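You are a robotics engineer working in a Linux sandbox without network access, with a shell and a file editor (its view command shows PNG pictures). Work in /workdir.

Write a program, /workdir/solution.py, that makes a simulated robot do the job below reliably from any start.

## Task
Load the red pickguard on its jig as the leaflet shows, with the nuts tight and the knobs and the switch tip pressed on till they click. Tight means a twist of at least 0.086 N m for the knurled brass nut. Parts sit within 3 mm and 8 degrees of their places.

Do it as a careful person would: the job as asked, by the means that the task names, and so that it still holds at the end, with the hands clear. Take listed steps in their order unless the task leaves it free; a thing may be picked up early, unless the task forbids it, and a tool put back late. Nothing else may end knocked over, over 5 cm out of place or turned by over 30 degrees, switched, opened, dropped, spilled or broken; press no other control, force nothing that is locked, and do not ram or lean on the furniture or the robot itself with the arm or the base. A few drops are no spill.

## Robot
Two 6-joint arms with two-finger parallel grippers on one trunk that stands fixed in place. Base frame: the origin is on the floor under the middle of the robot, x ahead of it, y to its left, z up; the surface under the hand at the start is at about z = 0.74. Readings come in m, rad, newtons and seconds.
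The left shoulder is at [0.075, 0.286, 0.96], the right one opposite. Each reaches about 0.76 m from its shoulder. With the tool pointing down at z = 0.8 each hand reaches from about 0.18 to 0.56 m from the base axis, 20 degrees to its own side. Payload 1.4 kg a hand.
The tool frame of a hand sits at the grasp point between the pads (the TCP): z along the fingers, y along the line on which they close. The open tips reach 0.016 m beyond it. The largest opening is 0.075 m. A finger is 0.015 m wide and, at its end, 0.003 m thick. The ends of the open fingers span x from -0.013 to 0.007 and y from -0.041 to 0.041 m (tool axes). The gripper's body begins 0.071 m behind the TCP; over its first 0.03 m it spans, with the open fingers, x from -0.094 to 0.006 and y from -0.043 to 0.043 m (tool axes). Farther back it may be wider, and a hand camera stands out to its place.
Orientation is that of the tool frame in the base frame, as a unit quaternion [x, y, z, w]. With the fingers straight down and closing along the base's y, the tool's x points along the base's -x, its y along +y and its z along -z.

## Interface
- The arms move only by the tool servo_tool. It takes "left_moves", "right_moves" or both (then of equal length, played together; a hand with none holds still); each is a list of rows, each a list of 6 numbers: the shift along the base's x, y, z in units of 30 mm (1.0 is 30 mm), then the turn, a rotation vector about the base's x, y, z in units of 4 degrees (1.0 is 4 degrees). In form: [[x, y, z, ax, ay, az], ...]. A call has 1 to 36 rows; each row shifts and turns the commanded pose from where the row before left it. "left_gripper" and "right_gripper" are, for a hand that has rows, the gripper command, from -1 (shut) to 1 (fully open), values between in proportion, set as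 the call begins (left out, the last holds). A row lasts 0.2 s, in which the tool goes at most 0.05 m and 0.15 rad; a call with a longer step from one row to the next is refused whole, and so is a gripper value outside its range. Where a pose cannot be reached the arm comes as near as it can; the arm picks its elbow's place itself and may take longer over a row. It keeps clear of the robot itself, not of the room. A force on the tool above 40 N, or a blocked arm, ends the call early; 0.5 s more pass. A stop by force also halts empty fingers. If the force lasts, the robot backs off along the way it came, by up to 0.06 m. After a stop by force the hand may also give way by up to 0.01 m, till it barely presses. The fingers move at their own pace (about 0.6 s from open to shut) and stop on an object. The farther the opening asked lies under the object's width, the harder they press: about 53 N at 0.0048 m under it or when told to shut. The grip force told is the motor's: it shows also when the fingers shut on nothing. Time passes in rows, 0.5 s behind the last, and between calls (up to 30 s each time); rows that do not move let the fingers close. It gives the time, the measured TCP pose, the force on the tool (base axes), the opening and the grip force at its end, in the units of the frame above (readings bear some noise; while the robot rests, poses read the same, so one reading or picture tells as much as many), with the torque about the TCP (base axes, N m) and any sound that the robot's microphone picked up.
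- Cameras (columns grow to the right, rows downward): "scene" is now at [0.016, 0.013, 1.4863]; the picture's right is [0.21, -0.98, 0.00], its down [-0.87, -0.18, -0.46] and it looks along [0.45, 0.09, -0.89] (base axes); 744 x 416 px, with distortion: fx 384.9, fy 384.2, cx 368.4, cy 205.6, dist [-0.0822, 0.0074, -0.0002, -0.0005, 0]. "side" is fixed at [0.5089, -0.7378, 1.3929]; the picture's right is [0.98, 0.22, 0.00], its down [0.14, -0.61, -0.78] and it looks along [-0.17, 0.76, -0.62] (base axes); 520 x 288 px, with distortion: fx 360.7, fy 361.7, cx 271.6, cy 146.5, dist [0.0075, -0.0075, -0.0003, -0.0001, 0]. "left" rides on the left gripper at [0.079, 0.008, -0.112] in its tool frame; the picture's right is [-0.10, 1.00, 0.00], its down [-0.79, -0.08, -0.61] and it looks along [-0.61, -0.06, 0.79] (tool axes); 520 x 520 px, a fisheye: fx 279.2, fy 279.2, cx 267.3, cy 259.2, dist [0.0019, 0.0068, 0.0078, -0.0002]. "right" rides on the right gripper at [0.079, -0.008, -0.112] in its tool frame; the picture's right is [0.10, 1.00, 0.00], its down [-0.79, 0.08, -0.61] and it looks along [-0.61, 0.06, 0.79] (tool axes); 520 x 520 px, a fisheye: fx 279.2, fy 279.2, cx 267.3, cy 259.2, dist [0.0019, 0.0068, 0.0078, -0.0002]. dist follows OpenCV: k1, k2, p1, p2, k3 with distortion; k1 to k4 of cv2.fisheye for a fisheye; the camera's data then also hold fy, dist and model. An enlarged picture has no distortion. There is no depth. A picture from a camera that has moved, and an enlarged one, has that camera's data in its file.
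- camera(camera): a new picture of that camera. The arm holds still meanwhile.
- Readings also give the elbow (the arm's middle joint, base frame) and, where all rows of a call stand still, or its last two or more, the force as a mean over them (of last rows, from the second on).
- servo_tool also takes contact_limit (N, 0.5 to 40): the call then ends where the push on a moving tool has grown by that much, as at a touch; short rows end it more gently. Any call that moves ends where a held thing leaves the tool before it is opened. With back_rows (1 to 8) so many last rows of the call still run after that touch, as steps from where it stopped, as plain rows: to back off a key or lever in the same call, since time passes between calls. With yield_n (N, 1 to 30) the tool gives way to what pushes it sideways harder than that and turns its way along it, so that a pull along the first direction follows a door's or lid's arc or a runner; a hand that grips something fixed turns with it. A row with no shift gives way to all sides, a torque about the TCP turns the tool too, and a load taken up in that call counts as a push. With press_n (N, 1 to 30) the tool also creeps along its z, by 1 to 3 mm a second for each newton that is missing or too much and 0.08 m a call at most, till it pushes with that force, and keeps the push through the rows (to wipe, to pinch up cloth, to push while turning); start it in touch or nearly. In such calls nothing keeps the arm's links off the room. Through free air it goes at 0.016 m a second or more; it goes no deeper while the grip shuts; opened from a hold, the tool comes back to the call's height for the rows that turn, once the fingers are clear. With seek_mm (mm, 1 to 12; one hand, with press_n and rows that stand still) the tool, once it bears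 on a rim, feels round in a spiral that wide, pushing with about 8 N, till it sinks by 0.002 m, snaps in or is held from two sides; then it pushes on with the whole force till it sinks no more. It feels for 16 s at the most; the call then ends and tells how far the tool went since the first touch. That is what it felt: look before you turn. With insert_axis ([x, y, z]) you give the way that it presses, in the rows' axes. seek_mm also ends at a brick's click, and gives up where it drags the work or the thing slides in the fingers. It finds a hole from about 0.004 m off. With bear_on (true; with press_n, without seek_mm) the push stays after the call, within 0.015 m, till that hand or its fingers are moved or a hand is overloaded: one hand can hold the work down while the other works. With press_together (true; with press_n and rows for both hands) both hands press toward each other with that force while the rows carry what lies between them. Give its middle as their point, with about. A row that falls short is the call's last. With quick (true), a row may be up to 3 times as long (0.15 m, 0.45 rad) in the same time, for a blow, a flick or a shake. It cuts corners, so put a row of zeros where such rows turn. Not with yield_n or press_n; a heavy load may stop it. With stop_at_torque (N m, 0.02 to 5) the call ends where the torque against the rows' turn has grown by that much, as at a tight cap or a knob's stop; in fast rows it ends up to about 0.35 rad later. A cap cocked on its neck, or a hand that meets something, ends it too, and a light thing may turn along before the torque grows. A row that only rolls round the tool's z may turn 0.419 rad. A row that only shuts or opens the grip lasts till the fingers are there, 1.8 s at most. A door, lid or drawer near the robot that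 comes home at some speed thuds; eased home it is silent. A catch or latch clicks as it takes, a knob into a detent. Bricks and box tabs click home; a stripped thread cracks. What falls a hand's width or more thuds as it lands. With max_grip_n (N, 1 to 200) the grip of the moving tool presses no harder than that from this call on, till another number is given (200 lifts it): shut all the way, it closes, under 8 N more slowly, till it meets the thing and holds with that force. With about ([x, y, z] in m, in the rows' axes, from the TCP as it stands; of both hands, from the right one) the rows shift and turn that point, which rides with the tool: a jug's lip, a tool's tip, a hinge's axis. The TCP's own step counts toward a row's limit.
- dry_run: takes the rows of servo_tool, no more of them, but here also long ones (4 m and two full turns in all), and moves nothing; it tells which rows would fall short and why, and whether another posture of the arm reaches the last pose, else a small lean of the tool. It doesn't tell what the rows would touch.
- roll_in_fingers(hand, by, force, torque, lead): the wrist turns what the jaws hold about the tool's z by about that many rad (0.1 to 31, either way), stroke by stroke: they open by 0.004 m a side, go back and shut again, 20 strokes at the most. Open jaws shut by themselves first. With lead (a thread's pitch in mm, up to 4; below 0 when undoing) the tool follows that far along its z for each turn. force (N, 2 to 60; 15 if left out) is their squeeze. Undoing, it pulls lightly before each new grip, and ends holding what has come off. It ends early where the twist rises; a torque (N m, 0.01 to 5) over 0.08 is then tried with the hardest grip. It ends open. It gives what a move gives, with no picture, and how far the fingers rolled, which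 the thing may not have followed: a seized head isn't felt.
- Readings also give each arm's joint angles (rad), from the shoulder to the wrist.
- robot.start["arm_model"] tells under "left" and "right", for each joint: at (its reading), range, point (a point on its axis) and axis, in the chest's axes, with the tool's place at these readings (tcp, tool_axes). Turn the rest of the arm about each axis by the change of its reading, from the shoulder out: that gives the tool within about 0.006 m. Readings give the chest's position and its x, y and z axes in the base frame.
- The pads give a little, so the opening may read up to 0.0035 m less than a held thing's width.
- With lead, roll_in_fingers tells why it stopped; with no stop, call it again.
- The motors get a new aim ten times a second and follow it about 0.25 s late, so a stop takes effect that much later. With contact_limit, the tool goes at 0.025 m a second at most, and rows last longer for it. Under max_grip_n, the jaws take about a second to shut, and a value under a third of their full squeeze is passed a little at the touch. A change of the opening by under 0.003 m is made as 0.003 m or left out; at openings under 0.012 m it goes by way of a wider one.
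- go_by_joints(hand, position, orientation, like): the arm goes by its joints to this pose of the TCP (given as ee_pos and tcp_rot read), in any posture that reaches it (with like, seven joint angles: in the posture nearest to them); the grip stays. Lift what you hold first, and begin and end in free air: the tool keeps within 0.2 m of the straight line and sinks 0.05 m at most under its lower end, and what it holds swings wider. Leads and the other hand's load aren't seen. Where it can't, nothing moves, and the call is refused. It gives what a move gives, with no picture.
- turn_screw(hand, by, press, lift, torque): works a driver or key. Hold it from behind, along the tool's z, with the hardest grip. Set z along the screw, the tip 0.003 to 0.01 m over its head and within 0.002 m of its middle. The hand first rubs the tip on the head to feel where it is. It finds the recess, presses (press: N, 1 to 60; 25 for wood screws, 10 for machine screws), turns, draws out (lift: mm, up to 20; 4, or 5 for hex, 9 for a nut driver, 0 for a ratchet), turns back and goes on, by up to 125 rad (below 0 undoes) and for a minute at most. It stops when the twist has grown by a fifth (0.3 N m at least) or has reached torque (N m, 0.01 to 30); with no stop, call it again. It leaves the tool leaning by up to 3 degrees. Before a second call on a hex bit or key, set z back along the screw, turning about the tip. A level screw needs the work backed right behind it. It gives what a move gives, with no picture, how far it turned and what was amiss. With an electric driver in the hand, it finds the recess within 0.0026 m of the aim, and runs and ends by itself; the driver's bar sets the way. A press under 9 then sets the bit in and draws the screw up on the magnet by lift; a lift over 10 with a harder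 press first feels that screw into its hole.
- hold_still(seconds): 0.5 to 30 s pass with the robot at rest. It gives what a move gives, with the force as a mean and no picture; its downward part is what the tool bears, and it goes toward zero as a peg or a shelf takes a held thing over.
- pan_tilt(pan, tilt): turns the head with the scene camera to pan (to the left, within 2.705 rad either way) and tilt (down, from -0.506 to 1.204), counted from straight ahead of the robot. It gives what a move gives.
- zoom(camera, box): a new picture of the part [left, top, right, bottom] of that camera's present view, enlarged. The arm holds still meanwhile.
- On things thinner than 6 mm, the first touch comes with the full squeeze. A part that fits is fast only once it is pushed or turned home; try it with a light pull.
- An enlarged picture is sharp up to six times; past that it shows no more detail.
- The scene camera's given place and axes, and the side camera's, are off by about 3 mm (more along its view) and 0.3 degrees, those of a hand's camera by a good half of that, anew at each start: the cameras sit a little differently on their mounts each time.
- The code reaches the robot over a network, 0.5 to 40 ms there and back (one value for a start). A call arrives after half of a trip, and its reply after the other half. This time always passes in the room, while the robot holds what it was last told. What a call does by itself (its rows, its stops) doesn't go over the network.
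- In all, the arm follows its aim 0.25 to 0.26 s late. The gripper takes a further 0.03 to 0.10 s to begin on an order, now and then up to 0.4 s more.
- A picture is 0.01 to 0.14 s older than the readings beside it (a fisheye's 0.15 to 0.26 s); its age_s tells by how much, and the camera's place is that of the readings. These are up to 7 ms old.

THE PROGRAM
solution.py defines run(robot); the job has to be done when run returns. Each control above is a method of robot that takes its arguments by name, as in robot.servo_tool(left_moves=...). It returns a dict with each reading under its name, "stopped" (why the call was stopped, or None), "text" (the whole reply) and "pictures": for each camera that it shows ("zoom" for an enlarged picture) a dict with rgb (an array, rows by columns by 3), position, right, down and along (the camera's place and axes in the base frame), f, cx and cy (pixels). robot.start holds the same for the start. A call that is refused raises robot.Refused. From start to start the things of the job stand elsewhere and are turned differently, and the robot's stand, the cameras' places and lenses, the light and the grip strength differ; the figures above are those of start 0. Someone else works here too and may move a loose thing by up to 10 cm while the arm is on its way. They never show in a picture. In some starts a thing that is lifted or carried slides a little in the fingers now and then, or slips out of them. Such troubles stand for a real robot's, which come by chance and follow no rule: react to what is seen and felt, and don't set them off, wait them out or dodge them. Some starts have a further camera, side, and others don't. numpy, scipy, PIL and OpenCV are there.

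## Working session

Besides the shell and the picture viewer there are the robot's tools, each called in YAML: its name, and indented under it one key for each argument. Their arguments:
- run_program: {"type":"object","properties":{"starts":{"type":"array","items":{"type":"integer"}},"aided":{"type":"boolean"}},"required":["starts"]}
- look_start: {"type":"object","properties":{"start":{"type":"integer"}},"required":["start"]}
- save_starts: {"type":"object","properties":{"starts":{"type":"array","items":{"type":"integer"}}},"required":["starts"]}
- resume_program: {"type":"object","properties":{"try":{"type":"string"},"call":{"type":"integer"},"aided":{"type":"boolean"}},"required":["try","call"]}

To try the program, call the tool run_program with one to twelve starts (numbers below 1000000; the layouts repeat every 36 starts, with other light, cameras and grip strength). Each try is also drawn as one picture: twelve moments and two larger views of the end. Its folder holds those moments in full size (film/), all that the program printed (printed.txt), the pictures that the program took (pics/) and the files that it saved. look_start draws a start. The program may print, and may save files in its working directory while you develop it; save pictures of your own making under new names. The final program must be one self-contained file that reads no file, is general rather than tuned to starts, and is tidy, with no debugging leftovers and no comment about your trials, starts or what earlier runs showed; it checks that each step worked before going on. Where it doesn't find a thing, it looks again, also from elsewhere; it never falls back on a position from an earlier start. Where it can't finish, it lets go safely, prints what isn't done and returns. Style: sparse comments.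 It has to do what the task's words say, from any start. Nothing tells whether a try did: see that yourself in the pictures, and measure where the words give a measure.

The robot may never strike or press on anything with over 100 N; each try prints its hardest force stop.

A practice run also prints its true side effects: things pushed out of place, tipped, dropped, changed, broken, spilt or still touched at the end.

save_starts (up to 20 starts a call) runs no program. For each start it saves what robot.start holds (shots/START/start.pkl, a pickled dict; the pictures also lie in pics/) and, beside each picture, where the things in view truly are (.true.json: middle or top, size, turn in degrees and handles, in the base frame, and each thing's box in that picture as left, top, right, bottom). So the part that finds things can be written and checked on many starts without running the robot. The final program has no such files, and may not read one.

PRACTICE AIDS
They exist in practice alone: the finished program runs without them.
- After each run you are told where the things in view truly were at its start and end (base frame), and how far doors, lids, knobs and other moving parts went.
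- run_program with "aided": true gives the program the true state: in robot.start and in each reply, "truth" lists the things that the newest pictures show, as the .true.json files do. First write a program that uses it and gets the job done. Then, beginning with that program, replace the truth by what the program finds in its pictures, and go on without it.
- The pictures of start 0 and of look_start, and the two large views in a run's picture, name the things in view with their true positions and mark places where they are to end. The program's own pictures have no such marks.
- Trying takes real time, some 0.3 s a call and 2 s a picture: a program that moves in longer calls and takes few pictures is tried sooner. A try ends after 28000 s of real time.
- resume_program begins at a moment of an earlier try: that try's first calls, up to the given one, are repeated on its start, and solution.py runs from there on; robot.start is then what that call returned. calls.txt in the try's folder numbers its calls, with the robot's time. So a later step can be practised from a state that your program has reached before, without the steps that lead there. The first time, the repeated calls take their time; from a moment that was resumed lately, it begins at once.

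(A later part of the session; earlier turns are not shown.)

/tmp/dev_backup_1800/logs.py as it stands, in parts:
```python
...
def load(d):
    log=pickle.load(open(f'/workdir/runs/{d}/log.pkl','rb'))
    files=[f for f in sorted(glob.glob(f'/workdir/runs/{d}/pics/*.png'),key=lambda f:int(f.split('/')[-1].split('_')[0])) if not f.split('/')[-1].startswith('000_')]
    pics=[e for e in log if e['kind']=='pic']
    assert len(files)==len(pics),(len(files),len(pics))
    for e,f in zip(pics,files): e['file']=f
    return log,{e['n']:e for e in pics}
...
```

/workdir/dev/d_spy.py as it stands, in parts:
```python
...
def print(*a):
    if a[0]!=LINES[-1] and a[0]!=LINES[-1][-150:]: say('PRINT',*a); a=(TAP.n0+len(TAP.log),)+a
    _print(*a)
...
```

```bash
cd /workdir/dev; cat p5_find.py p5_g_detect.py; cat t76.py; cat e_drop.py
```

```text
def out_of_view(view, pts, things):
    """Which points lie behind these things or the robot."""
    eye = view.T[:3, 3]
    hidden = SLAB.hides(eye, pts)
    for thing in things:
        back = inv(thing.pose)
        hidden |= thing.shape.hides(apply(back, eye), apply(back, pts), -0.0003 if thing.kind is JIG else -0.00005)
    if view.tool is not None:
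        back = inv(view.tool)
        hidden |= hand_hides(apply(back, eye), apply(back, pts), view.width)
    return hidden


def visible_edges(view, thing, T, others):
    """The thing's edge samples at pose T that neither the other things nor the hand hide."""
    edges = thing.shape.edges[thing.shape.shown(apply(inv(T), view.T[:3, 3]))]
    edges = edges[view.inside(view.project(apply(T, edges[:, :3])), -30)]
    return edges[~out_of_view(view, apply(T, edges[:, :3]), [other for other in others if other is not thing])]


def by_its_board(view, pot, things, span):
    """A pot's pose, turned about the shaft to where the brown of its board shows; a hidden board keeps its heading."""
    grid = np.mgrid[-22:22:0.4, -22:22:0.4].reshape(2, -1).T
    grid = grid[np.abs(np.linalg.norm(grid, axis=1) - 17) < 4.5]
    pts = apply(pot.pose, raised(grid, 10.7) * MM)
    seen = ~out_of_view(view, pts, [pot] + things) & view.inside(view.project(pts))
    if not seen.any():
        return pot.pose
    miss = (view.sample(view.project(pts[seen]), tones(view, 0.7)) - view.arm.wood - (-0.6, 0.04, 0.09)) / (0.45, 0.12, 0.04)
    brown, (x, y) = np.exp(-0.5 * (miss ** 2).sum(1)) - 0.35, grid[seen].T
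    turns = np.arange(-span, span, 0.01)
    scores = [brown[(np.abs(x * c + y * s - 12) < 6.2) & (np.abs(y * c - x * s) < 9.1)].sum() for c, s in zip(np.cos(turns), np.sin(turns))]
    return pot.pose @ pose(R=rot_z(turns[np.argmax(scores - 8 * np.abs(turns))]))


def carried(edges, T):
    return np.c_[apply(T, edges[:, :3]), edges[:, 3:6] @ T[:3, :3].T, edges[:, 6]]


def best_shift(view, poses, edges, reach, cell=3):
    """The best match of one of these poses, slid along its level by up to reach; with its score."""
    best = (-1.0, None)
    for T in poses:
        samples = edges(view, T)
        if len(samples) < 8:
            continue
        middle = apply(T, samples[:, :3].mean(0))
        span = int(reach * view.f[0] / norm(middle - view.T[:3, 3]) / cell) + 1
        scores = cv2.GaussianBlur(shift_scores(view, T, samples[::1 + len(samples) // 250], cell, span), (0, 0), 0.7)
        row, column = np.unravel_index(scores.argmax(), scores.shape)
        if scores[row, column] > best[0]:
            there = view.on_plane(view.project(middle) + cell * np.array([column - span, row - span]), middle[2])
            best = (float(scores[row, column]), shifted(T, there - middle))
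    return best


def turned(T, angle, about):
    return pose(about, rot_z(angle)) @ pose(-np.asarray(about)) @ T


def world_prior(T, shift, turn):
    """Stiffness in a pose's own axes for errors of these sizes along and about the base's."""
    R = np.kron(np.eye(2), T[:3, :3])
    return R.T @ np.diag(1 / np.r_[shift, turn] ** 2) @ R


def fit_thing(view, thing, others, sigma, reaches, start=None):
    start = thing.pose if start is None else start
    return fit_pose([view], lambda view, T: visible_edges(view, thing, T, others), start, start, sigma, reaches)


def silhouette(view, shape, T, corner=(0, 0), size=None):
    mask = np.zeros(size or (view.h, view.w), np.uint8)
    for solid in shape.solids:
        uv = np.clip(view.project(apply(T, solid.corners)) - corner, -2e4, 2e4)
        cv2.fillConvexPoly(mask, cv2.convexHull(np.round(uv * 8).astype(np.int32)), 1, shift=3)
    return mask


def widened(mask, cells):
    return cv2.dilate(mask, cv2.getStructuringElement(cv2.MORPH_ELLIPSE, (2 * cells + 1,) * 2))


def running_median(image, reach, axis):
    pad = [(reach * (k == axis),) * 2 for k in range(3)]
    window = np.sort(np.lib.stride_tricks.sliding_window_view(np.pad(image, pad, constant_values=np.nan), 2 * reach + 1, axis))
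    return np.nan_to_num(np.take_along_axis(window, np.isfinite(window).sum(-1, keepdims=True) // 2, -1)[..., 0], nan=9.0)


def standing_out(flat, bare):
    """From 0 to 1, how unlike the bench a pixel is, whose colour runs in stripes along or across it."""
    image = tones(flat, 0.7)
    bench, gaps = np.where(bare[..., None] > 0, image, np.nan), []
    for axis, sparse in enumerate((bench[::6], bench[:, ::6])):
        usual = cv2.resize(running_median(sparse, 15, axis), (flat.w, flat.h), interpolation=cv2.INTER_NEAREST)
        gaps.append(np.linalg.norm((image - usual) * np.float32([1, 1.5, 2]), axis=-1))
    return np.clip((np.minimum(*gaps) - 0.08) / 0.2, 0, 1) * bare


def window(image, centre, half):
    return cv2.getRectSubPix(image, (2 * half + 1,) * 2, tuple(map(float, centre)))


def match_kind(flat, odd, kind, level, uv, span):
    """The best pose for this kind near a pixel of the level picture, by its edges and by the patch that it covers."""
    best, point = (1.1, None), flat.on_plane(uv, level + kind.shape.centre[2])
    half = int(1.5 * kind.shape.radius / flat.cell) + 6
    patch, tries = window(odd, uv, half + span), []
    for yaw in np.arange(0, kind.period or 0.01, min(0.003 / kind.shape.radius, 0.3)):
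        T = flat_pose(*(point - rot_z(yaw) @ kind.shape.centre)[:2], level, yaw)
        inside = silhouette(flat, kind.shape, T, uv - half, (2 * half + 1,) * 2)
        round_it = widened(inside, 5) - widened(inside, 1)
        template = (inside / max(inside.sum(), 1) - round_it / max(round_it.sum(), 1)).astype(np.float32)
        tries.append((T, cv2.matchTemplate(patch, template, cv2.TM_CCORR)))
    enough = max(0.1, max(scores.max() for _, scores in tries) - 0.25)
    for T, scores in tries:
        if scores.max() > enough:
            samples = kind.shape.edges[kind.shape.shown(apply(inv(T), flat.T[:3, 3]))]
            scores += 2 * cv2.GaussianBlur(shift_scores(flat, T, samples[::1 + len(samples) // 120], 1, span), (0, 0), 0.6)
            row, column = np.unravel_index(scores.argmax(), scores.shape)
            if scores[row, column] > best[0]:
                there = flat.on_plane(uv + [column - span, row - span], point[2])
                best = (float(scores[row, column]), shifted(T, there - point))
    return best


def wood_tone(view, jig):
    uv = view.project(apply(jig.pose, np.mgrid[-0.14:0.14:0.005, -0.1:0.1:0.005, 0:1].reshape(3, -1).T))
    return np.median(view.sample(uv[view.inside(uv)], tones(view, 0.7)), 0)


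def colour_misfit(view, thing, wood):
    inner = cv2.erode(silhouette(view, thing.shape, thing.pose), np.ones((3, 3), np.uint8)) > 0
    if not inner.any():
        return np.inf
    miss = tones(view, 0.7)[inner].mean(0) - wood - thing.kind.colour
    spread = [0.5 if miss[0] > 0 and thing.name in SHINY else 0.2, 0.045 if thing.name == TIP.name else 0.12, 0.07]
    return float(((miss / spread) ** 2).sum())


def in_view(flat, view, things, level, support):
    """The pixels of a level picture that show the bench, or the top of a support, with nothing known in front."""
    hidden = silhouette(flat, SLAB, np.eye(4))
    for thing in things:
        if support is None or (thing is not support and apply(thing.pose, thing.shape.corners)[:, 2].max() > level):
            hidden |= silhouette(flat, thing.shape, thing.pose)
    if view.tool is not None:
        pts = flat.on_plane(np.stack(np.meshgrid(np.arange(0, flat.w, 4), np.arange(0, flat.h, 4)), -1), level)
        back = inv(view.tool)
        hand = hand_hides(apply(back, view.T[:3, 3]), apply(back, pts.reshape(-1, 3)), view.width).reshape(pts.shape[:2])
        hidden |= widened(cv2.resize(hand.astype(np.uint8), (flat.w, flat.h)), 4)
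    for outline in support.shape.marks[1:] if support else ():
        cv2.fillConvexPoly(hidden, cv2.convexHull(flat.project(apply(support.pose, outline[:, :3])).round().astype(np.int32)), 1)
    bare = (1 - widened(hidden, 2)) * flat.covered
    return bare if support is None else bare * silhouette(flat, support.shape, support.pose)


def find_parts(views, low, high, wanted, kinds, things, wood, support=None):
    """Looks in pictures from one place for the parts whose names are wanted, on the bench or on top of a support."""
    level = TABLE if support is None else support.pose[2, 3] + TOPS[support.name]
    flat = level_view(views, level, np.subtract(low, 0.03), np.add(high, 0.03), 0.001)
    odd = standing_out(flat, in_view(flat, views[0], things, level, support)).astype(np.float32)
    found = []

    @cache
    def rate(name, x, y, w, h, area):
        kind, uv = next(kind for kind in PARTS + FALLEN if kind.name == name), np.array([x + w // 2, y + h // 2])
        point = flat.on_plane(uv, level)
        if area < 0.5 * (kind.shape.radius / flat.cell) ** 2 or (point[:2] < low).any() or (point[:2] > high).any():
            return 0.0, None
        score, T = match_kind(flat, odd, kind, level, uv, int(np.clip(max(w, h) / 2 - 500 * kind.shape.radius, 8, 60)))
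        if T is None:
            return 0.0, None
        thing = Thing(kind, T)
        view = max(views, key=lambda view: np.minimum(view.project(point), [view.w, view.h] - view.project(point)).min())
        fit = fit_thing(view, thing, things, world_prior(T, [0.002, 0.002, 0.0001], [0.001, 0.001, 0.08]), (4, 3, 2.5))
        thing.pose = fit.pose
        return score + 2 * fit.support - 0.25 * max(0.0, colour_misfit(flat, thing, wood) - 2), thing

    def lacking(kind):
        return wanted.count(part_name(kind)) > sum(thing.name == part_name(kind) for thing in found)

    def best_match(kind):
        solid = cv2.morphologyEx((odd > 0.5).astype(np.uint8), cv2.MORPH_OPEN, np.ones((3, 3), np.uint8))
        patches = [tuple(patch) for patch in cv2.connectedComponentsWithStats(widened(solid, 2))[2][1:]]
        for patch in sorted(patches, key=lambda patch: -rate(kind.name, *patch)[0]):
            merit, thing = rate(kind.name, *patch)
            if merit < 2.3 or thing.near(found + [other for other in things if other.kind.colour], 0.01):
                continue
            rivals = (rate(rival.name, *patch) for rival in PARTS if lacking(rival) and part_name(rival) != part_name(kind) and merit < 3.5)
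            if not any(other > merit and norm(rival.centre() - thing.centre()) < 0.012 for other, rival in rivals):
                return thing

    for kind in kinds:
        while lacking(kind) and (thing := best_match(kind)):
            found.append(thing)
            odd *= 1 - widened(silhouette(flat, thing.shape, thing.pose), 3)
    return found


def attitudes(kind, roll):
    """Turns that between them come near to any way in which a part that has rolled so far can lie."""
    yaws = np.arange(0, PI, min(0.003 / kind.shape.radius, 0.26))
    pitches = np.arange(-2, 3) * 0.28 if kind.period == PI else [0]
    spins = np.arange(6) * PI / 3 if kind is POT else [0]
    return [rot_z(yaw) @ rot_y(pitch) @ rot_x(roll) @ rot_z(spin) for yaw, pitch, spin in product(yaws, pitches, spins)]


def find_any_way(views, kind, point, levels, reach, others):
    """A part that may lie any way round near a point, on one of these levels, from a picture from above and one from aside."""
    trial, (first, second), middle, fits = Thing(kind, np.eye(4)), views, kind.shape.centre, []
    twins, rolls = [other for other in others if other.name == kind.name], np.arange(18) * PI / 9

    def outline(view, T):
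        return kind.shape.edges[kind.shape.shown(apply(inv(T), view.T[:3, 3]))][::2]

    def fitted(T, reaches=(12, 8, 5, 3)):
        return fit_pose(views, lambda view, T: visible_edges(view, trial, T, others), T, T, [0.005] * 3 + [0.15] * 3, reaches)

    def best(count):
        return [fit.pose for fit in sorted(fits, key=lambda fit: -fit.support * min(fit.count, 2 * len(outline(first, fit.pose))))[:count]]

    for level, roll in product(levels, rolls):
        starts = []
        for R in attitudes(kind, roll):
            T = pose(np.r_[(point - R @ middle)[:2], level - (kind.shape.corners @ R[2]).min()], R)
            score, trial.pose = best_shift(first, [T], outline, reach, 4)
            if score > 0 and not trial.near(twins, 0.012):
                starts.append((score, trial.pose))
        for _, T in sorted(starts, key=lambda pair: -pair[0])[:6]:
            ray = apply(T, middle) - first.T[:3, 3]
            deeper = [shifted(T, dz * ray / ray[2]) for dz in np.arange(-0.012, 0.022, 0.003)]
            fits.append(fitted(max(deeper, key=lambda T: shift_scores(second, T, outline(second, T), 4, 1).max())))
    fits += [fitted(T @ pose(middle, rot_x(roll)) @ pose(-middle)) for T in best(1) for roll in rolls]
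    fits = [fitted(T, (8, 5, 3, 2.5)) for T in best(12)]
    return [propped(kind, T) for T in best(3)]
from off import *
from scipy.spatial.transform import Rotation
import re,glob
def show(run,c):
    R,job=state(run,c); name,kw,r=R.d['log'][c-1]; side='left' if 'left_moves' in kw else 'right'; arm=job.arms[side=='right']
    for n,k,rr in R.d['log'][c-4:c-1]:
        if side+'_ee_pos' in rr: arm.read(rr); last=(n,k)
    T=m.fk(side,arm.q); row=int(re.search(r'row (\d+)',r['text']).group(1)); Ts=[]
    for x in kw[side+'_moves']:
        T=m.pose(T[:3,3]+np.array(x[:3])*.03,m.rot(np.radians(4)*np.array(x[3:]))@T[:3,:3]); Ts.append(T)
    print(run,c,'row',row,'of',len(Ts),'opening',r[side+'_width'],re.search(r'short by [^)]*',r['text']).group(0))
    for i in range(max(0,row-4),min(len(Ts),row+3)):
        q=m.ik(side,Ts[i]); pts=m.hand_in(Ts[i][None],r[side+'_width'])[0]; out=np.maximum(m.SLAB_LOW-pts,pts-m.SLAB_HIGH); d=np.linalg.norm(np.maximum(out,0),axis=-1)+np.minimum(out.max(-1),0); k=d.argmin()
        print('  ',i+1,(q*100).round().astype(int),m.mm(Ts[i][:3,3]),'slab %.0f'%(d[k]*1000),m.HAND[k,:3].round(),m.mm(pts[k]),'gap %.0f'%(1000*m.body_gap(arm,arm.tool(q)[None],r[side+'_width'])[0]))
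for f in sorted(glob.glob('../runs/039_*/trace.txt')+glob.glob('../runs/041_*/trace.txt')):
    for l in open(f):
        if "robot's body" in l and '!' in l: show(f.split('/')[2],int(l.split()[0]))
_travel=Job.travel
DROP={}
def travel(s,arm,T,opening=None):
    if not DROP and hasattr(s,'low'):
        rng=np.random.default_rng(int(abs(s.jig.pose[0,3])*1e8)); groups=[[0,1,2],[3,4,5],[6,7,8],[9],[10],[11,12,13],[14,15,16],[17]]
        DROP.update(rng=rng,plan=[int(rng.choice(groups[g])) for g in rng.choice(8,4,replace=False,p=np.array([1,1,1.4,1,0.5,1,1,1])/7.9)]); say('DROPPLAN',DROP['plan'])
    k=len(s.mounted)-1
    if s.load and k in DROP['plan'] and not s.failures:
        DROP['plan'].remove(k)
        def cut(path,**o):
            del arm.follow
            n=max(1,int(len(path)*DROP['rng'].uniform(0.15,1.0)))
            arm.follow(path[:n]); at=arm.tool()@s.hold; arm.grip(min(arm.width+0.012,0.075)); arm.grip(0)
            arm.follow(path[n:n+2] or path[-1:])
            arm.stop='left the tool'; print('DROP',s.load.name,mm(at[:3,3]),n,len(path)); return False
        arm.follow=cut
    return _travel(s,arm,T,opening)
Job.travel=travel
```

```bash
cd /workdir/dev; cat off.py; cat ev.sh tr.sh; cat d_spy.py; ./ev.sh 041_start144 1 9999 170 | tail -45
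```

```text
from fake import *
from mont import mont
import time
m=load_solution()
def state(run,call):
    R=Replay(run); m.TAP=m.Tap(R); m.LINES.append(''); job=m.Job(m.TAP); m.restore(job,R.d['saved'][max(k for k in R.d['saved'] if k<=call)]); return R,job
def view_at(R,job,c):
    name,kw,r=R.d['log'][c-1]; v=m.View(dict(list(r['pictures'].values())[0],rgb=cv2.imread(R.pic[c])[:,:,::-1]))
    if kw['camera']=='scene': v.T=job.scene_error@v.T; return v
    arm=job.arms[kw['camera']=='right']; arm.drift=np.eye(4)
    for n,k,r in R.d['log'][max(c-4,0):c]:
        if arm.side+'_ee_pos' in r: arm.read(r)
    v.arm,v.width,v.q,v.play=arm,arm.width,arm.q,arm.play; arm.place_view(v); return v
def drawn(v,things,others=(),size=450):
    im=cv2.resize(np.ascontiguousarray(v.rgb[:,:,::-1]),None,fx=size/v.w,fy=size/v.w,interpolation=cv2.INTER_AREA)
    for j,t in enumerate(things):
        for u in (v.project(m.apply(t.pose,m.visible_edges(v,t,t.pose,list(others))[:,:3]))+0.5)*size/v.w-0.5:
            cv2.circle(im,(int(u[0]*16),int(u[1]*16)),14,[(0,255,0),(255,0,255),(0,0,255)][j%3],-1,cv2.LINE_AA,4)
    return im
#!/bin/bash
# ev.sh RUN FROM TO [width]: events only
./tr.sh $1 $2 $3 ${4:-150} | grep -v "^[0-9]* fit \| move \|settle\|survey\|look_round\|PRINT\| swing \| sight "
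#!/bin/bash
# tr.sh RUN FROM TO [width]
awk -v a=$2 -v b=$3 '$1>=a && $1<=b' /workdir/runs/$1/trace.txt | sed -E 's/ +/ /g; s/, /,/g; s/^([0-9]+) [0-9]+ /\1 /' | cut -c1-${4:-170}
spy(Arm,'calibrate',lambda s,r,*a:'%.2f %s'%(r,(s.model*1000).round(0).astype(int).tolist() if len(a[0])>7 else ''))
spy(Arm,'settle',lambda s,r,T,hold=np.eye(4),*a,**k:'err %s at %s'%(mm(r),dd(T,s.tool()@hold)))
spy(Arm,'move',lambda s,r,T,*a,**k:dd(T,s.tool()))
spy(Arm,'grip',lambda s,r,*a,**k:mm(s.width))
spy(Arm,'swing',lambda s,r,T,axis,angle,force=0,*a,**k:'%s %.2f twist %.2f w %s %s'%(r,angle,s.twist,mm(s.width),dd(turned(T,angle,axis),s.tool())))
spy(Arm,'steady_twist',lambda s,r:'%.3f'%r)
spy(Job,'descend',lambda s,r,arm,level,f:'f %s above %s z %s F %s %s'%(f,mm((arm.tool()@s.hold)[2,3]-level),mm((arm.tool()@s.hold)[2,3]-JIG_TOP),TAP.log[-1][2].get(arm.side+'_ft_force'),arm.heard))
_feel=Arm.feel
def feel(s,goal,hold,*a,**k):
    st=Arm.step; T=[]
    def step(s,*a): st(s,*a); T.append('%.1f,%.1f,%.1f'%tuple(((s.tool()@hold)-goal)[:3,3]*1000))
    Arm.step=step
    try: r=_feel(s,goal,hold,*a,**k)
    finally: Arm.step=st
    if a[-1]!=1: say('   feel',r,' '.join(T),dd(goal,s.tool()@hold).split('] ')[1]); return r
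Arm.feel=feel
spy(Job,'sight',lambda s,r,arm,p,*a,**k:('part-point %s'%mm(s.load.pose[:3,3]-p)+' %.1f'%np.degrees(wrap(yaw_of(s.load.pose),PI/18)) if s.load.kind is not GUARD else 'guard '+dd(s.jig.pose,s.load.pose)) if s.load else '')
def listing(s): return ' '.join('%s(%.0f,%.0f,%.0f|%.0f)'%(t.kind.name[:7],*t.pose[:3,3]*1000,np.degrees(yaw_of(t.pose))) for t in s.loose+list(s.fixtures.values()))+' MISSING %s'%s.missing()
spy(Job,'survey',lambda s,r:'jig %s '%mm(s.jig.pose[:3,3])+listing(s))
spy(Job,'look_round',lambda s,r,*a:listing(s))
spy(Job,'inspect',lambda s,r,t,*a:'%s %s %.0f'%(t.kind.name,mm(t.pose[:3,3]),np.degrees(yaw_of(t.pose))))
spy(Job,'slide',lambda s,r,t:'SLID')
spy(Job,'stand_up',lambda s,r,*a:'STOOD')
spy(Job,'put_aside',lambda s,r,*a:'ASIDE')
spy(Job,'resume',lambda s,r,*a:'RESUMED')
spy(Job,'check_seated',lambda s,r:'SEATED %s %s'%(s.mounted[-1].name,dd(s.mounted[-1].seat,s.mounted[-1].pose)))
_pick=Job.grasp
def pick(s,leg,thing):
    say('PICK',thing.kind.name,leg.arm.side,mm(thing.pose[:3,3]),'w',mm(leg.width),'lean %.0f'%np.degrees(np.arcsin(-leg.grasp[2,0])),'final' if leg.final else 'via %s'%mm(leg.goal[:2,3])); return _pick(s,leg,thing)
Job.grasp=pick
_do=Job.do
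def do(s,step):
    snapshot(s); say('STEP',len(s.mounted),step.kind.name)
    try: return _do(s,step)
    except Exception as e: say('FAILED',repr(e)); raise
Job.do=do
_print=print
def print(*a):
    if a[0]!=LINES[-1] and a[0]!=LINES[-1][-150:]: say('PRINT',*a); a=(TAP.n0+len(TAP.log),)+a
    _print(*a)
_bear=Arm.bear
def bear(s,path,forces,point,*a):
    import sys; r=_bear(s,path,forces,point,*a)
    if sys._getframe(1).f_code.co_name=='slide': say('   bear',r,'%.1f'%np.max(forces),mm(apply(s.tool(),point)),TAP.log[-1][2].get(s.side+'_ft_force'))
    return r
Arm.bear=bear
spy(Arm,'touch',lambda s,r,goal,hold:'%s %s'%(r,dd(goal,s.tool()@hold)))
spy(Arm,'find_fingers',lambda s,r,v:s.tips_seen is not None and mm(s.tips_seen-FINGERTIP))
_gauge=Job.gauge
def gauge(s,arm,*a): h=s.hold; r=_gauge(s,arm,*a); say('   gauge',mm(s.hold[:3,3]-h[:3,3])); return r
spy(Job,'find_lever',lambda s,r,v,t:'LEVER '+dd(t.seat,t.pose))
Job.gauge=gauge
_held=Job.see_held
def held(s,view,wide=False):
    h=s.hold; QUIET.add('see_held')
    f=_held(s,view,wide); F=pose((0,0,0.01)); say('   see_held sup %.2f n %d'%(f.support,f.count),dd(np.eye(4),inv(F)@s.hold@inv(h)@F))
    MARKS.append((view.call,'see_held',view.project(apply(s.load.pose,visible_edges(view,s.load,s.load.pose,s.things())[:,:3])).astype(np.float32))); return f
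Job.see_held=held
def tell(t): return '%s%s %s tilt %.0f'%('PROPPED ' if t.is_propped() else '',t.kind.name,mm(t.centre()),np.degrees(np.arccos(t.kind.rest[2,2])) if t.is_propped() else 0)
spy(Job,'any_way',lambda s,r,*a:'%s sup %.2f'%(tell(r[0]),r[1]))
spy(Job,'at_rest',lambda s,r,*a:'%s sup %.2f'%(tell(r[0]),r[1]))
spy(Job,'find_guard',lambda s,r,*a:[(mm(t.pose[:3,3]),np.degrees(rotvec(t.pose[:3,:3])).round(1).tolist()) for t in s.loose if t.kind is GUARD])
878 FAILED Failed('the nut is not where it was')
881 grip (1) 10.9
897 at_rest (0) lying nut [247.0,-24.8,785.4] tilt 0 sup 0.56
900 at_rest (0) lying nut [225.2,-2.3,780.3] tilt 0 sup 0.40
900 any_way (0) PROPPED nut [230.8,-4.7,780.5] tilt 84 sup 0.47
900 inspect (7) nut [230.8,-4.7,772.8] 0
900 STEP 13 nut
903 at_rest (0) lying nut [242.6,-13.4,780.3] tilt 0 sup 0.00
906 at_rest (0) lying nut [241.1,-18.4,784.8] tilt 0 sup 0.66
906 any_way (0) lying nut [241.1,-18.4,784.8] tilt 0 sup 0.40
906 inspect (6) lying nut [241.1,-18.5,777.3] 89
906 PICK lying nut left [241.1,-18.5,777.3] w 15.0 lean 42 final
911 FAILED Failed('the nut is not where it was')
927 at_rest (0) lying nut [225.3,12.2,777.4] tilt 0 sup 0.40
930 at_rest (0) lying nut [222.3,17.2,759.4] tilt 0 sup 0.73
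930 any_way (0) lying nut [222.3,17.2,759.4] tilt 0 sup 0.72
930 inspect (6) lying nut [222.3,17.2,751.9] -1
930 STEP 13 nut
933 at_rest (0) nut [188.5,-33.5,742.5] tilt 0 sup 0.56
936 at_rest (0) nut [188.5,-33.4,739.2] tilt 0 sup 0.57
936 any_way (0) nut [188.5,-33.4,739.2] tilt 0 sup 0.43
936 inspect (6) nut [188.5,-33.4,736.7] -0
947 bear True 3.0 [191.2,-50.8,741.7] [-0.8,0.9,3.2]
948 bear True 3.0 [193.1,-49.0,740.8] [0.3,-2.1,1.7]
949 bear True 3.0 [194.7,-43.9,741.1] [-0.1,-3.3,3.0]
953 at_rest (0) nut [189.3,-32.4,739.7] tilt 0 sup 0.58
956 at_rest (0) nut [189.3,-32.5,742.7] tilt 0 sup 0.56
956 any_way (0) nut [189.3,-32.5,742.7] tilt 0 sup 0.58
956 inspect (6) nut [189.3,-32.5,740.2] 1
956 slide (20) SLID
958 ! servo_tool left hand out of reach,approached as far as the arm can: row 20 (row 20: the arm would meet the robot's body; short by 0.006 m and 0.0 rad)
958 FAILED Failed('the left arm was stopped on its way')
961 grip (1) 10.9
977 at_rest (0) lying nut [247.6,-24.5,785.4] tilt 0 sup 0.42
980 at_rest (0) lying nut [225.8,-5.8,782.7] tilt 0 sup 0.40
980 any_way (0) lying nut [225.8,-5.8,782.7] tilt 0 sup 0.37
980 inspect (7) lying nut [225.8,-5.8,775.2] 1
980 STEP 13 nut
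983 at_rest (0) lying nut [241.0,-13.1,782.8] tilt 0 sup 0.00
986 at_rest (0) lying nut [231.1,0.6,774.5] tilt 0 sup 0.48
986 any_way (0) PROPPED nut [231.2,-0.8,774.6] tilt 92 sup 0.46
986 inspect (6) nut [231.2,-0.8,767.0] 0
986 FAILED TypeError("Grasps.__new__() missing 3 required positional arguments: 'poses','widths',and 'costs'")
986 CRASH ~~~~^^^^^
986 real 2029 cpu 412
```

```bash
cd /workdir/dev; ./ev.sh 041_start144 1 9999 190 | grep -n "STEP 1[23]" | head -3; ./ev.sh 041_start144 560 880 200 | grep -v "see_held\|descend\|feel" | tail -60; python - <<'E'
import json,glob
d=json.load(open(glob.glob('/workdir/shots/0/pics/*scene.true.json')[0]))
for t in (d if isinstance(d,list) else d.get('things',d)): print(t if isinstance(t,str) else {k:v for k,v in t.items() if k in('name','middle','top','turn')})
E
```

```text
192:615 STEP 12 nut
224:810 STEP 13 nut
232:836 STEP 13 nut
562 grip (1) 25.9
563 grip (1) 24.6
613 grip (1) 35.5
615 check_seated (1) SEATED pickguard [0.5,-0.6,0.6] [0.0,0.0,0.0]
615 STEP 12 nut
615 PICK nut right [247.7,-253.0,740.0] w 15.0 lean -0 final
624 grip (1) 15.4
625 grip (1) 14.4
662 grip (1) 25.6
678 grip (1) 14.7
681 grip (1) 26.6
690 grip (1) 14.7
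693 grip (1) 26.6
700 grip (1) 13.8
703 grip (1) 26.9
713 grip (1) 14.1
716 grip (1) 26.9
722 grip (1) 14.1
725 grip (1) 26.9
734 grip (1) 14.4
746 grip (1) 26.6
754 grip (1) 14.7
766 grip (1) 26.9
776 grip (1) 14.4
788 grip (1) 27.5
795 grip (1) 13.8
805 steady_twist (3) 0.223
807 grip (1) 25.0
810 check_seated (2) SEATED nut [0.0,-0.1,-4.1] [0.0,-0.0,-60.1]
810 STEP 13 nut
812 ! servo_tool right hand out of reach,approached as far as the arm can: row 29 (row 29: the arm would meet the robot's body; short by 0.006 m and 0.0 rad)
812 FAILED Failed('the right arm was stopped on its way')
815 grip (1) 10.9
833 at_rest (0) lying nut [246.8,-24.4,785.4] tilt 0 sup 0.56
836 at_rest (0) lying nut [255.1,-24.3,770.6] tilt 0 sup 0.67
836 any_way (0) lying nut [255.1,-24.3,770.6] tilt 0 sup 0.42
836 inspect (7) lying nut [255.1,-24.3,763.1] -90
836 STEP 13 nut
839 at_rest (0) nut [188.3,-33.7,742.3] tilt 0 sup 0.56
842 at_rest (0) nut [188.3,-33.6,740.8] tilt 0 sup 0.57
842 any_way (0) nut [188.3,-33.7,742.3] tilt 0 sup 0.42
842 inspect (6) nut [188.3,-33.7,739.8] -1
844 ! servo_tool right hand out of reach,approached as far as the arm can: row 35 (row 35: the arm would meet the robot's body; short by 0.004 m and 0.0 rad)
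844 FAILED Failed('the right arm was stopped on its way')
847 grip (1) 10.9
864 at_rest (0) lying nut [247.2,-24.1,785.4] tilt 0 sup 0.55
867 at_rest (0) lying nut [225.2,-1.1,776.3] tilt 0 sup 0.42
867 any_way (0) PROPPED nut [230.8,-3.9,776.6] tilt 84 sup 0.41
867 inspect (7) nut [230.8,-3.9,768.9] -0
867 STEP 13 nut
870 at_rest (0) lying nut [239.6,-13.6,776.4] tilt 0 sup 0.41
873 at_rest (0) lying nut [224.9,5.7,775.4] tilt 0 sup 0.62
873 any_way (0) lying nut [224.9,5.7,775.4] tilt 0 sup 0.47
873 inspect (6) lying nut [224.9,5.7,767.9] -0
878 FAILED Failed('the nut is not where it was')
{'name': 'red pickguard'}
{'name': 'bare single coil'}
{'name': 'cream coil cover'}
{'name': 'new potentiometer'}
{'name': 'bare single coil'}
{'name': 'cream coil cover'}
{'name': 'new potentiometer'}
{'name': 'bare single coil'}
{'name': 'cream coil cover'}
{'name': 'new potentiometer'}
{'name': 'green blade switch'}
{'name': 'knurled brass nut'}
{'name': 'chrome dome knob'}
{'name': 'knurled brass nut'}
{'name': 'chrome dome knob'}
{'name': 'knurled brass nut'}
```

```bash
cd /workdir/dev; python t76.py 2>&1 | cut -c1-170 | tail -70
```

```text
039_start85 547 row 5 of 6 opening 0.0232 short by 0.004 m and 0.0 rad
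   2 [110  97 118  81 -31 -90] [298.2, 131.1, 781.6] slab 9 [  94.   22. -103.] [172.0, 135.2, 844.6] gap 4
   3 [110  98 119  80 -31 -90] [297.9, 131.1, 777.1] slab 5 [  94.   22. -133.] [161.2, 134.6, 868.2] gap -1
   4 [110  98 119  78 -31 -90] [297.7, 131.2, 772.6] slab 1 [  94.   22. -133.] [160.9, 134.7, 863.7] gap -5
   5 [110  99 120  77 -31 -90] [297.4, 131.4, 768.1] slab -2 [  94.   22. -133.] [160.6, 134.7, 859.2] gap -5
   6 [110  99 120  77 -31 -90] [297.6, 131.2, 766.2] slab -2 [  94.   22. -133.] [161.1, 134.4, 857.7] gap -4
039_start86 549 row 35 of 36 opening 0.0278 short by 0.005 m and 0.0 rad
   32 [-74  21 260 -19 -71 -89] [224.4, 38.3, 800.0] slab 14 [-27. -56. -71.] [176.8, 86.7, 865.5] gap 14
   33 [-74  23 261 -22 -71 -89] [224.2, 38.4, 793.8] slab 14 [-27. -56. -71.] [176.6, 86.8, 859.3] gap 14
   34 [-74  26 261 -25 -71 -89] [223.8, 38.7, 787.7] slab 13 [-27. -56. -71.] [176.2, 87.0, 853.2] gap 14
   35 [-74  28 262 -28 -71 -89] [223.6, 39.0, 783.4] slab 13 [-60. -56. -71.] [170.1, 66.4, 873.7] gap 13
   36 [-74  29 262 -29 -71 -89] [223.5, 39.2, 781.7] slab 11 [-60. -56. -71.] [170.0, 66.6, 871.9] gap 12
039_start86 566 row 20 of 28 opening 0.0275 short by 0.005 m and 0.0 rad
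   17 [113  58 170  84   1  66] [236.0, 13.9, 825.3] slab 18 [-84.  27. -45.] [178.1, 86.3, 872.1] gap 19
   18 [113  59 171  82   1  66] [235.7, 14.4, 819.0] slab 14 [-94.  27. -48.] [175.7, 96.3, 869.0] gap 15
   19 [113  60 172  80   1  66] [235.6, 14.6, 812.8] slab 13 [-94.  27. -48.] [175.7, 96.5, 862.8] gap 14
   20 [113  61 173  78   1  66] [235.6, 14.7, 806.6] slab 13 [-94.  27. -48.] [175.6, 96.6, 856.6] gap 14
   21 [113  63 174  76   1  66] [235.5, 14.7, 800.4] slab 11 [-60.  56. -71.] [168.1, 59.6, 872.5] gap 11
   22 [113  64 174  74   1  66] [235.3, 14.6, 794.2] slab 6 [-60.  56. -71.] [167.9, 59.5, 866.4] gap 7
   23 [113  65 175  72   1  66] [235.1, 14.4, 788.0] slab 5 [-60.  56. -71.] [167.7, 59.3, 860.2] gap 6
041_start144 812 row 29 of 36 opening 0.0 short by 0.006 m and 0.0 rad
   26 [ 56  50 210  99  65  96] [194.6, -130.1, 818.8] slab 18 [ 7.  3. 16.] [180.7, -131.2, 807.9] gap 16
   27 [ 57  50 211  96  65  95] [191.3, -129.9, 813.3] slab 14 [ 7.  3. 16.] [177.4, -131.0, 802.4] gap 13
   28 [ 58  51 213  93  66  95] [187.9, -129.9, 808.0] slab 11 [ 7.  3. 16.] [174.0, -131.0, 797.0] gap 12
   29 [ 58  52 215  90  66  94] [184.4, -129.9, 802.7] slab 10 [ 7.  4. 13.] [171.9, -132.0, 794.3] gap 11
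   30 [ 59  53 217  87  66  93] [180.9, -130.1, 797.6] slab 9 [7. 4. 9.] [170.2, -133.4, 792.6] gap 11
   31 [ 59  53 219  84  66  92] [177.2, -130.3, 792.6] slab 8 [7. 6. 3.] [169.3, -135.5, 792.7] gap 10
   32 [ 60  54 220  82  67  92] [174.6, -130.5, 789.1] slab 8 [ 7.  7. -5.] [170.4, -138.3, 796.1] gap 9
041_start144 844 row 35 of 36 opening 0.0 short by 0.004 m and 0.0 rad
   32 [  69   65  181  115   50 -176] [213.0, -20.2, 835.0] slab 36 [ 7. -3. 16.] [199.2, -13.3, 826.3] gap 32
   33 [  70   65  183  112   50 -177] [209.8, -20.0, 829.6] slab 33 [ 7. -3. 16.] [196.0, -13.1, 821.0] gap 29
   34 [  71   66  185  110   50 -178] [206.6, -19.9, 824.4] slab 30 [ 7. -3. 16.] [192.7, -13.1, 815.7] gap 26
   35 [  71   66  187  107   50 -178] [203.2, -19.9, 819.2] slab 26 [ 7. -3. 16.] [189.4, -13.1, 810.6] gap 23
   36 [  72   67  188  105   51 -179] [199.8, -20.0, 814.1] slab 23 [ 7. -3. 16.] [186.0, -13.2, 805.5] gap 19
041_start144 958 row 20 of 29 opening 0.0 short by 0.006 m and 0.0 rad
   17 [-93  71 158  95 -55 -31] [211.4, -28.3, 826.4] slab 36 [ 7. -3. 16.] [198.9, -26.7, 814.0] gap 40
   18 [-93  71 160  92 -55 -30] [207.9, -28.5, 820.7] slab 32 [ 7. -3. 16.] [195.4, -26.9, 808.3] gap 37
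   19 [-94  72 162  89 -56 -29] [204.4, -28.7, 815.1] slab 29 [ 7. -3. 16.] [191.9, -27.1, 802.6] gap 31
   20 [-95  72 164  86 -56 -29] [200.7, -28.6, 809.5] slab 25 [ 7. -3. 16.] [188.2, -27.0, 797.1] gap 27
   21 [-96  72 166  84 -56 -28] [197.1, -28.5, 804.0] slab 22 [ 7. -3. 16.] [184.5, -26.9, 791.6] gap 25
   22 [-96  73 168  81 -56 -27] [193.3, -28.2, 798.6] slab 21 [ 7. -4.  9.] [183.0, -25.2, 792.9] gap 23
   23 [-97  73 170  78 -56 -26] [189.5, -27.8, 793.3] slab 19 [ 7. -6.  3.] [181.0, -23.7, 793.2] gap 21
```

```bash
cd /workdir/dev; ls ../runs | grep -v "^0[0-2]" | tr '\n' ' '; echo; for r in $(ls ../runs | grep "^0\(3[6-9]\|4\)"); do n=$(grep -c SLID ../runs/$r/trace.txt 2>/dev/null); [ "${n:-0}" -gt 0 ] && echo $r $n $(grep SLID -B1 ../runs/$r/trace.txt | grep inspect | sed -E 's/ +/ /g' | cut -d' ' -f5-12 | tr '\n' ';'); done; grep -h "survey\|look_round" ../runs/041_start144/trace.txt | head -2 | cut -c1-900; ls -d ../runs/*start108 | while read d; do ./ev.sh $(basename $d) 1 9999 | grep "PICK.* nut\|SLID"; done
```

```text
030_start0 030_start10 030_start12 030_start13 030_start3 030_start4 030_start7 031_start0 032_start0 032_start11 032_start17 032_start2 032_start6 033_start0 033_start11 033_start17 033_start2 033_start6 034_start0 034_start15 034_start17 035_start0 035_start15 035_start17 035_start2 036_start36 036_start37 036_start38 036_start42 036_start44 036_start47 036_start48 036_start51 036_start52 036_start53 037_start36 038_start39 038_start40 038_start41 038_start43 038_start45 038_start46 038_start72 038_start74 038_start78 038_start83 038_start84 038_start87 039_start108 039_start110 039_start119 039_start73 039_start75 039_start77 039_start80 039_start81 039_start85 039_start86 039_start88 039_start89 040_start110 040_start73 040_start80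 040_start88 041_start109 041_start117 041_start122 041_start125 041_start144 041_start146 041_start147 041_start148 041_start149 041_start150 041_start151 041_start152 
036_start38 1 cover [693.5, -93.9, 740.2] 67;
036_start42 2 lying switch tip [259.7, 62.5, 741.1] 47;lying switch tip [256.5, 102.7, 742.1] 59;
036_start51 1 cover [666.1, -306.3, 740.4] 79;
036_start53 3 coil [750.0, -124.5, 742.5] 126;coil [683.7, -145.9, 742.5] 125;nut [625.3, -77.5, 739.7] -0;
038_start74 1 cover [687.4, -109.6, 741.3] 69;
038_start78 4 lying switch tip [267.2, 79.6, 741.6] 15;lying switch tip [265.7, 94.2, 741.5] 5;lying switch tip [268.2, 73.0, 743.0] 25;lying switch tip [256.2, 117.6, 743.0] 13;
038_start87 1 cover [640.1, -296.1, 739.7] 79;
039_start110 1 cover [686.5, -98.8, 740.0] 67;
039_start86 1 nut [221.5, 48.8, 740.7] -1;
041_start117 1 lying lying cover [648.4, 2.5, 769.2] 76;
041_start122 2 lying switch [350.8, -181.0, 738.4] 165;switch [368.9, -175.0, 732.9] -17;
041_start125 2 coil [758.2, -90.6, 740.0] 125;coil [673.6, -93.4, 740.8] 131;
041_start144 1 nut [189.3, -32.5, 740.2] 1;
041_start146 1 cover [689.0, -119.8, 740.6] 69;
041_start147 3 lying cover [419.1, 77.4, 752.7] -100;switch [503.0, -28.5, 765.3] -0;lying switch [396.9, -185.9, 740.9] 44;
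18 13    survey (10) jig [368.5, 85.0, 770.0] pickgua(331,335,761|2) coil(485,-121,740|111) coil(430,-94,740|83) coil(292,-294,740|91) cover(351,-145,740|88) cover(464,-241,740|78) cover(670,-241,740|7) switch(189,402,740|91) pot(383,-74,740|92) pot(401,-259,740|-153) knob(312,-181,740|0) knob(580,-195,740|-0) knob(247,-185,740|-0) nut(248,-253,740|-0) nut(190,-33,740|-0) lying s(396,232,740|-174) stand(331,335,761|2) leaflet(546,95,740|-0) bar(201,-152,740|90) MISSING ['pot', 'nut']
83 168    look_round (6) pickgua(331,335,761|2) coil(485,-121,740|111) coil(430,-94,740|83) coil(292,-294,740|91) cover(351,-145,740|88) cover(464,-241,740|78) cover(670,-241,740|7) switch(189,402,740|91) pot(383,-74,740|92) pot(401,-259,740|-153) knob(312,-181,740|0) knob(580,-195,740|-0) knob(247,-185,740|-0) nut(248,-253,740|-0) nut(190,-33,740|-0) lying s(396,232,740|-174) pot(180,-274,740|-175) nut(165,-151,740|0) stand(331,335,761|2) leaflet(546,95,740|-0) bar(201,-152,740|90) MISSING []
```

```bash
cd /workdir/dev; cat d_main.py; sed -n 1,200p d_log.py | cut -c1-220; grep -l dry_run *.py
```

```text
_run=run
def run(robot): harness(robot,_run)


# ---- development harness ----
import pickle, time, traceback, functools, os
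np.set_printoptions(precision=1, suppress=True, linewidth=220)
class Tap:
    def __init__(s, robot):
        s._r = robot; s.start = robot.start; s.Refused = robot.Refused; s.log = []; s.t = 0; s.truth = robot.start.get('truth'); s.n0 = 0
    def __getattr__(s, name):
        def call(**kw):
            r = getattr(s._r, name)(**kw); s.t = r.get('time', s.t); s.truth = r.get('truth') or s.truth
            d = {k: v for k, v in r.items() if k not in ('pictures', 'truth')}
            d['pictures'] = {c: {k: v for k, v in p.items() if k != 'rgb'} for c, p in r.get('pictures', {}).items()}
            s.log.append((name, kw, d))
            odd = [l for l in r.get('text', '').split('\n') if not l.startswith(('left_', 'right_', 'time', 'chest', 'head', 'left joints', 'right joints', 'stops so far'))]
            if odd and name not in ('zoom', 'camera', 'dry_run'): say('!', name, ' | '.join(odd)[:330])
            return r
        return call
TAP = None; LINES = []; MARKS = []; SAVED = {}
def say(*a):
    LINES.append('%d %.0f ' % (TAP.n0 + len(TAP.log), TAP.t) + ' '.join(str(x) for x in a))
def mm(v): return (np.asarray(v) * 1000).round(1).tolist()
def dd(A, B): d = np.r_[B[:3, 3] - A[:3, 3], rotvec(B[:3, :3] @ A[:3, :3].T)]; return '%s %s' % (mm(d[:3]), np.degrees(d[3:]).round(1).tolist())
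_fit_pose = fit_pose
def fit_pose(views, edges, start, prior, *a, **k):
    f = _fit_pose(views, edges, start, prior, *a, **k)
    import sys; who = sys._getframe(1).f_code.co_name
    if who == 'fit_thing': who = sys._getframe(2).f_code.co_name
    if who in ('<listcomp>', '<genexpr>'): who = sys._getframe(3).f_code.co_name
    if who not in QUIET:
        say('   fit', who, 'sup %.2f n %d' % (f.support, f.count), dd(prior, f.pose))
        for v in views:
            if getattr(v, 'call', None): MARKS.append((v.call, who, v.project(apply(f.pose, edges(v, f.pose)[:, :3])).astype(np.float32)))
    return f
QUIET = {'rate', 'fitted', 'find_any_way', 'support', 'find_guard', 'resume'}
_init = View.__init__
def _vinit(s, data):
    _init(s, data); s.call = len(TAP.log) if TAP and list(data.get('along')) != [0, 0, -1] else None
View.__init__ = _vinit
def spy(cls, name, text):
    f = getattr(cls, name)
    @functools.wraps(f)
    def g(s, *a, **k):
        n = len(TAP.log); r = f(s, *a, **k); say('  ', name, '(%d)' % (len(TAP.log) - n), text(s, r, *a, **k)); return r
    setattr(cls, name, g)
def snapshot(job):
    st = dict(job.__dict__); st.pop('robot'); st.pop('ground', None); st['wide'] = copy(job.wide); st['wide'].rgb = None; [st['wide'].__dict__.pop(k, 0) for k in ('tones', 'maps')]
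    class P(pickle.Pickler):
        def persistent_id(s, o):
            if isinstance(o, Tap): return ('tap',)
            if isinstance(o, View): return ('view', dict(o.__dict__))
            if isinstance(o, Kind): return ('kind', o.name)
            if isinstance(o, Shape): return ('shape', [k.name for k in KINDS if k.shape is o][0])
            if isinstance(o, Arm) and not s.inner: return ('arm', o.side, {k: v for k, v in o.__dict__.items() if k not in ('robot', 'reply', 'first_view')})
            if isinstance(o, Thing): return ('thing', id(o), o.kind.name, {k: v for k, v in o.__dict__.items() if k not in ('kind', 'shape')}, o.kind.rest if o.is_propped() else None)
    import io; b = io.BytesIO(); p = P(b); p.inner = False; st['ground'] = cv2.imencode('.png', np.clip((job.ground - 0.7) * 1e4, 0, 60000).astype(np.uint16))[1]; p.dump(st); SAVED[TAP.n0 + len(TAP.log)] = b.getvalue()
def restore(job, blob):
    import io; seen = {}
    class U(pickle.Unpickler):
        def persistent_load(s, p):
            K = {k.name: k for k in KINDS}
            if p[0] == 'tap': return TAP
            if p[0] == 'view': v = View.__new__(View); v.__dict__.update(p[1]); return v
            if p[0] == 'kind': return K[p[1]]
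            if p[0] == 'shape': return K[p[1]].shape
            if p[0] == 'arm':
                if p[1] not in seen: a = seen[p[1]] = Arm(TAP, p[1]); a.__dict__.update(p[2])
                return seen[p[1]]
            if p[1] not in seen: t = seen[p[1]] = Thing(K[p[2]], None) if len(p) < 5 or p[4] is None else propped(K[p[2]], p[4]); t.__dict__.update(p[3])
            return seen[p[1]]
    job.__dict__.update(U(io.BytesIO(blob)).load()); job.ground = (cv2.imdecode(job.ground, -1) * 1e-4 + 0.7).astype(np.float32)
KINDS = (JIG, GUARD, LEAFLET, STAND, BAR) + PARTS + FALLEN + OVERTURNED + (NUT_UPSIDE_DOWN,)
def harness(robot, main):
    global TAP
    TAP = Tap(robot); t0 = time.time(); c0 = time.process_time()
    try: main(TAP)
    except BaseException: say('CRASH', traceback.format_exc()[-1500:]); print(LINES[-1][-150:])
    finally:
        say('real %.0f cpu %.0f' % (time.time() - t0, time.process_time() - c0)); print(LINES[-1])
        if type(robot).__name__ != 'Replay':
            open('trace.txt', 'w').write('\n'.join(LINES) + '\n')
            pickle.dump(dict(start=robot.start, first=TAP.start, n0=TAP.n0, log=TAP.log, marks=MARKS, saved=SAVED), open('log.pkl', 'wb'))
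d_log.py
d_x8.py
old038.py
x8.py
```

```bash
cd /workdir/dev; cat d_x8.py | cut -c1-240 | head -60; python - <<'E'
import pickle,glob
for f in sorted(glob.glob('/workdir/runs/0[0-2]*/log.pkl')):
    try: d=pickle.load(open(f,'rb'))
    except Exception as e: continue
    log=d['log'] if isinstance(d,dict) else d
    k=[l for l in log if l[0]=='dry_run']
    if k: print(f,len(k)); print(k[3][1], k[3][2]['text'][:600]); print([x[2]['text'][:300] for x in k if 'body' in x[2]['text']][:2])
E
```

```text
def main(robot):
    import re
    job=Job(robot)
    for arm in job.arms: arm.follow(eased(arm.q,PARKED[arm.side],arm.side))
    rng=np.random.default_rng(0); out=[]
    for arm,opening in ((job.arms[1],0.075),(job.arms[1],0.025),(job.arms[0],0.025)):
        sg=1 if arm.side=='left' else -1
        arm.follow(eased(arm.q,ik(arm.side,pose((0.36,sg*0.25,0.9),DOWN)),arm.side),still=2); arm.grip(opening); n0=len(out)
        while len(out)<n0+130:
            y=sg*rng.uniform(-0.1,0.5) if rng.random()<0.4 else sg*rng.uniform(0.2,0.4); az=np.arctan2(y-sg*0.3,0.14)
            R=rot_z(az+rng.uniform(-1,1)*rng.choice([0.8,2.1]))@rot_y(-rng.uniform(-0.55,0.7))@rot_x(rng.normal()*0.1)@DOWN; z=rng.choice([0.757,0.77,0.785,0.8,0.83,0.86,0.9,0.95])
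            P=[pose((x,y,z),R) for x in 0.29-0.004*np.arange(34)]
            mg=joint_margin(ik(arm.side,np.array(P)))
            if mg[0]<0.05: continue
            n=int(np.argmax(mg<0.02)) if (mg<0.02).any() else len(P)
            if n<14: continue
            P=P[:n]; A=arm.aim; rows=[]
            for T in P: rows.append(np.r_[(T[:3,3]-A[:3,3])/0.03,rotvec(T[:3,:3]@A[:3,:3].T)/np.radians(4)].tolist()); A=T
            out.append((arm.side,opening,P,robot.dry_run(**{arm.side+'_moves':rows})['text']))
        if opening<0.05: arm.follow(eased(arm.q,PARKED[arm.side],arm.side))
    pickle.dump(out,open('dry.pkl','wb'))
def run(robot): harness(robot,main)Traceback (most recent call last):
  File "<stdin>", line 6, in <module>
KeyError: 0
```

```bash
cd /workdir/dev; ls ../runs/*/dry.pkl; python - <<'E'
import pickle,glob,collections,re
f=glob.glob('/workdir/runs/*/dry.pkl')[-1]
d=pickle.load(open(f,'rb'))
print(len(d))
for x in d[:6]: print(x[0],x[1],x[3][:500].replace('\n',' | '))
print(collections.Counter(re.sub(r'[-\d.]+','#',x[3])[:150] for x in d).most_common(8))
E
```

```text
../runs/012_start0/dry.pkl
../runs/031_start0/dry.pkl
150Traceback (most recent call last):
  File "<stdin>", line 5, in <module>
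IndexError: tuple index out of range
```

```bash
cd /workdir/dev; python - <<'E'
import pickle,glob,collections,re
d=pickle.load(open('/workdir/runs/031_start0/dry.pkl','rb'))
print(len(d))
for x in d[:5]: print(x[0],x[1],x[3][:400].replace('\n',' | '))
E
grep -l "dry.pkl" *.py
```

```text
390
right 0.075 right hand would fall short: row 1, 2, 3, 4, 5, 6, 7, 8, 9, 10, 11, 12, 13, 14, 15, 16, 17, 18, 19, 20 (row 1: the arm would meet the robot's body; short by 0.027 m and 0.105 rad; no clear posture reaches the last pose from here; it does with the tool turned by [0.209, 0.489, 0.017] rad about the base axes)
right 0.075 right hand would fall short: row 16, 17, 18, 19, 20, 21, 22, 23, 24, 25, 26, 27, 28, 29, 30, 31, 32, 33, 34 (row 16: the arm would meet the robot's body; short by 0.004 m and 0.0 rad; no clear posture reaches the last pose from here; it does with the tool turned by [0.035, 0.262, 0.0] rad about the base axes)
right 0.075 right hand would fall short: row 17, 18, 19, 20, 21, 22, 23, 24, 25, 26, 27, 28, 29, 30 (row 17: the arm would meet the robot's body; short by 0.004 m and 0.0 rad; no clear posture reaches the last pose from here)
right 0.075 right hand would fall short: row 1, 2, 3, 4, 5, 6, 7, 8, 9, 10, 11, 12, 13, 14, 15, 16, 17, 18, 19, 20, 21, 22, 23, 24, 25, 26, 27, 28, 29, 30, 31, 32, 33, 34 (row 1: the arm would meet the robot's body; short by 0.013 m and 0.017 rad; no clear posture reaches the last pose from here)
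right 0.075 right hand would fall short: row 23, 24, 25, 26, 27, 28, 29, 30, 31, 32, 33, 34 (row 23: the arm would meet the robot's body; short by 0.006 m and 0.0 rad; no clear posture reaches the last pose from here; it does with the tool turned by [-0.105, 0.506, -0.052] rad about the base axes)
d_x8.py
t29.py
t5.py
x8.py
```

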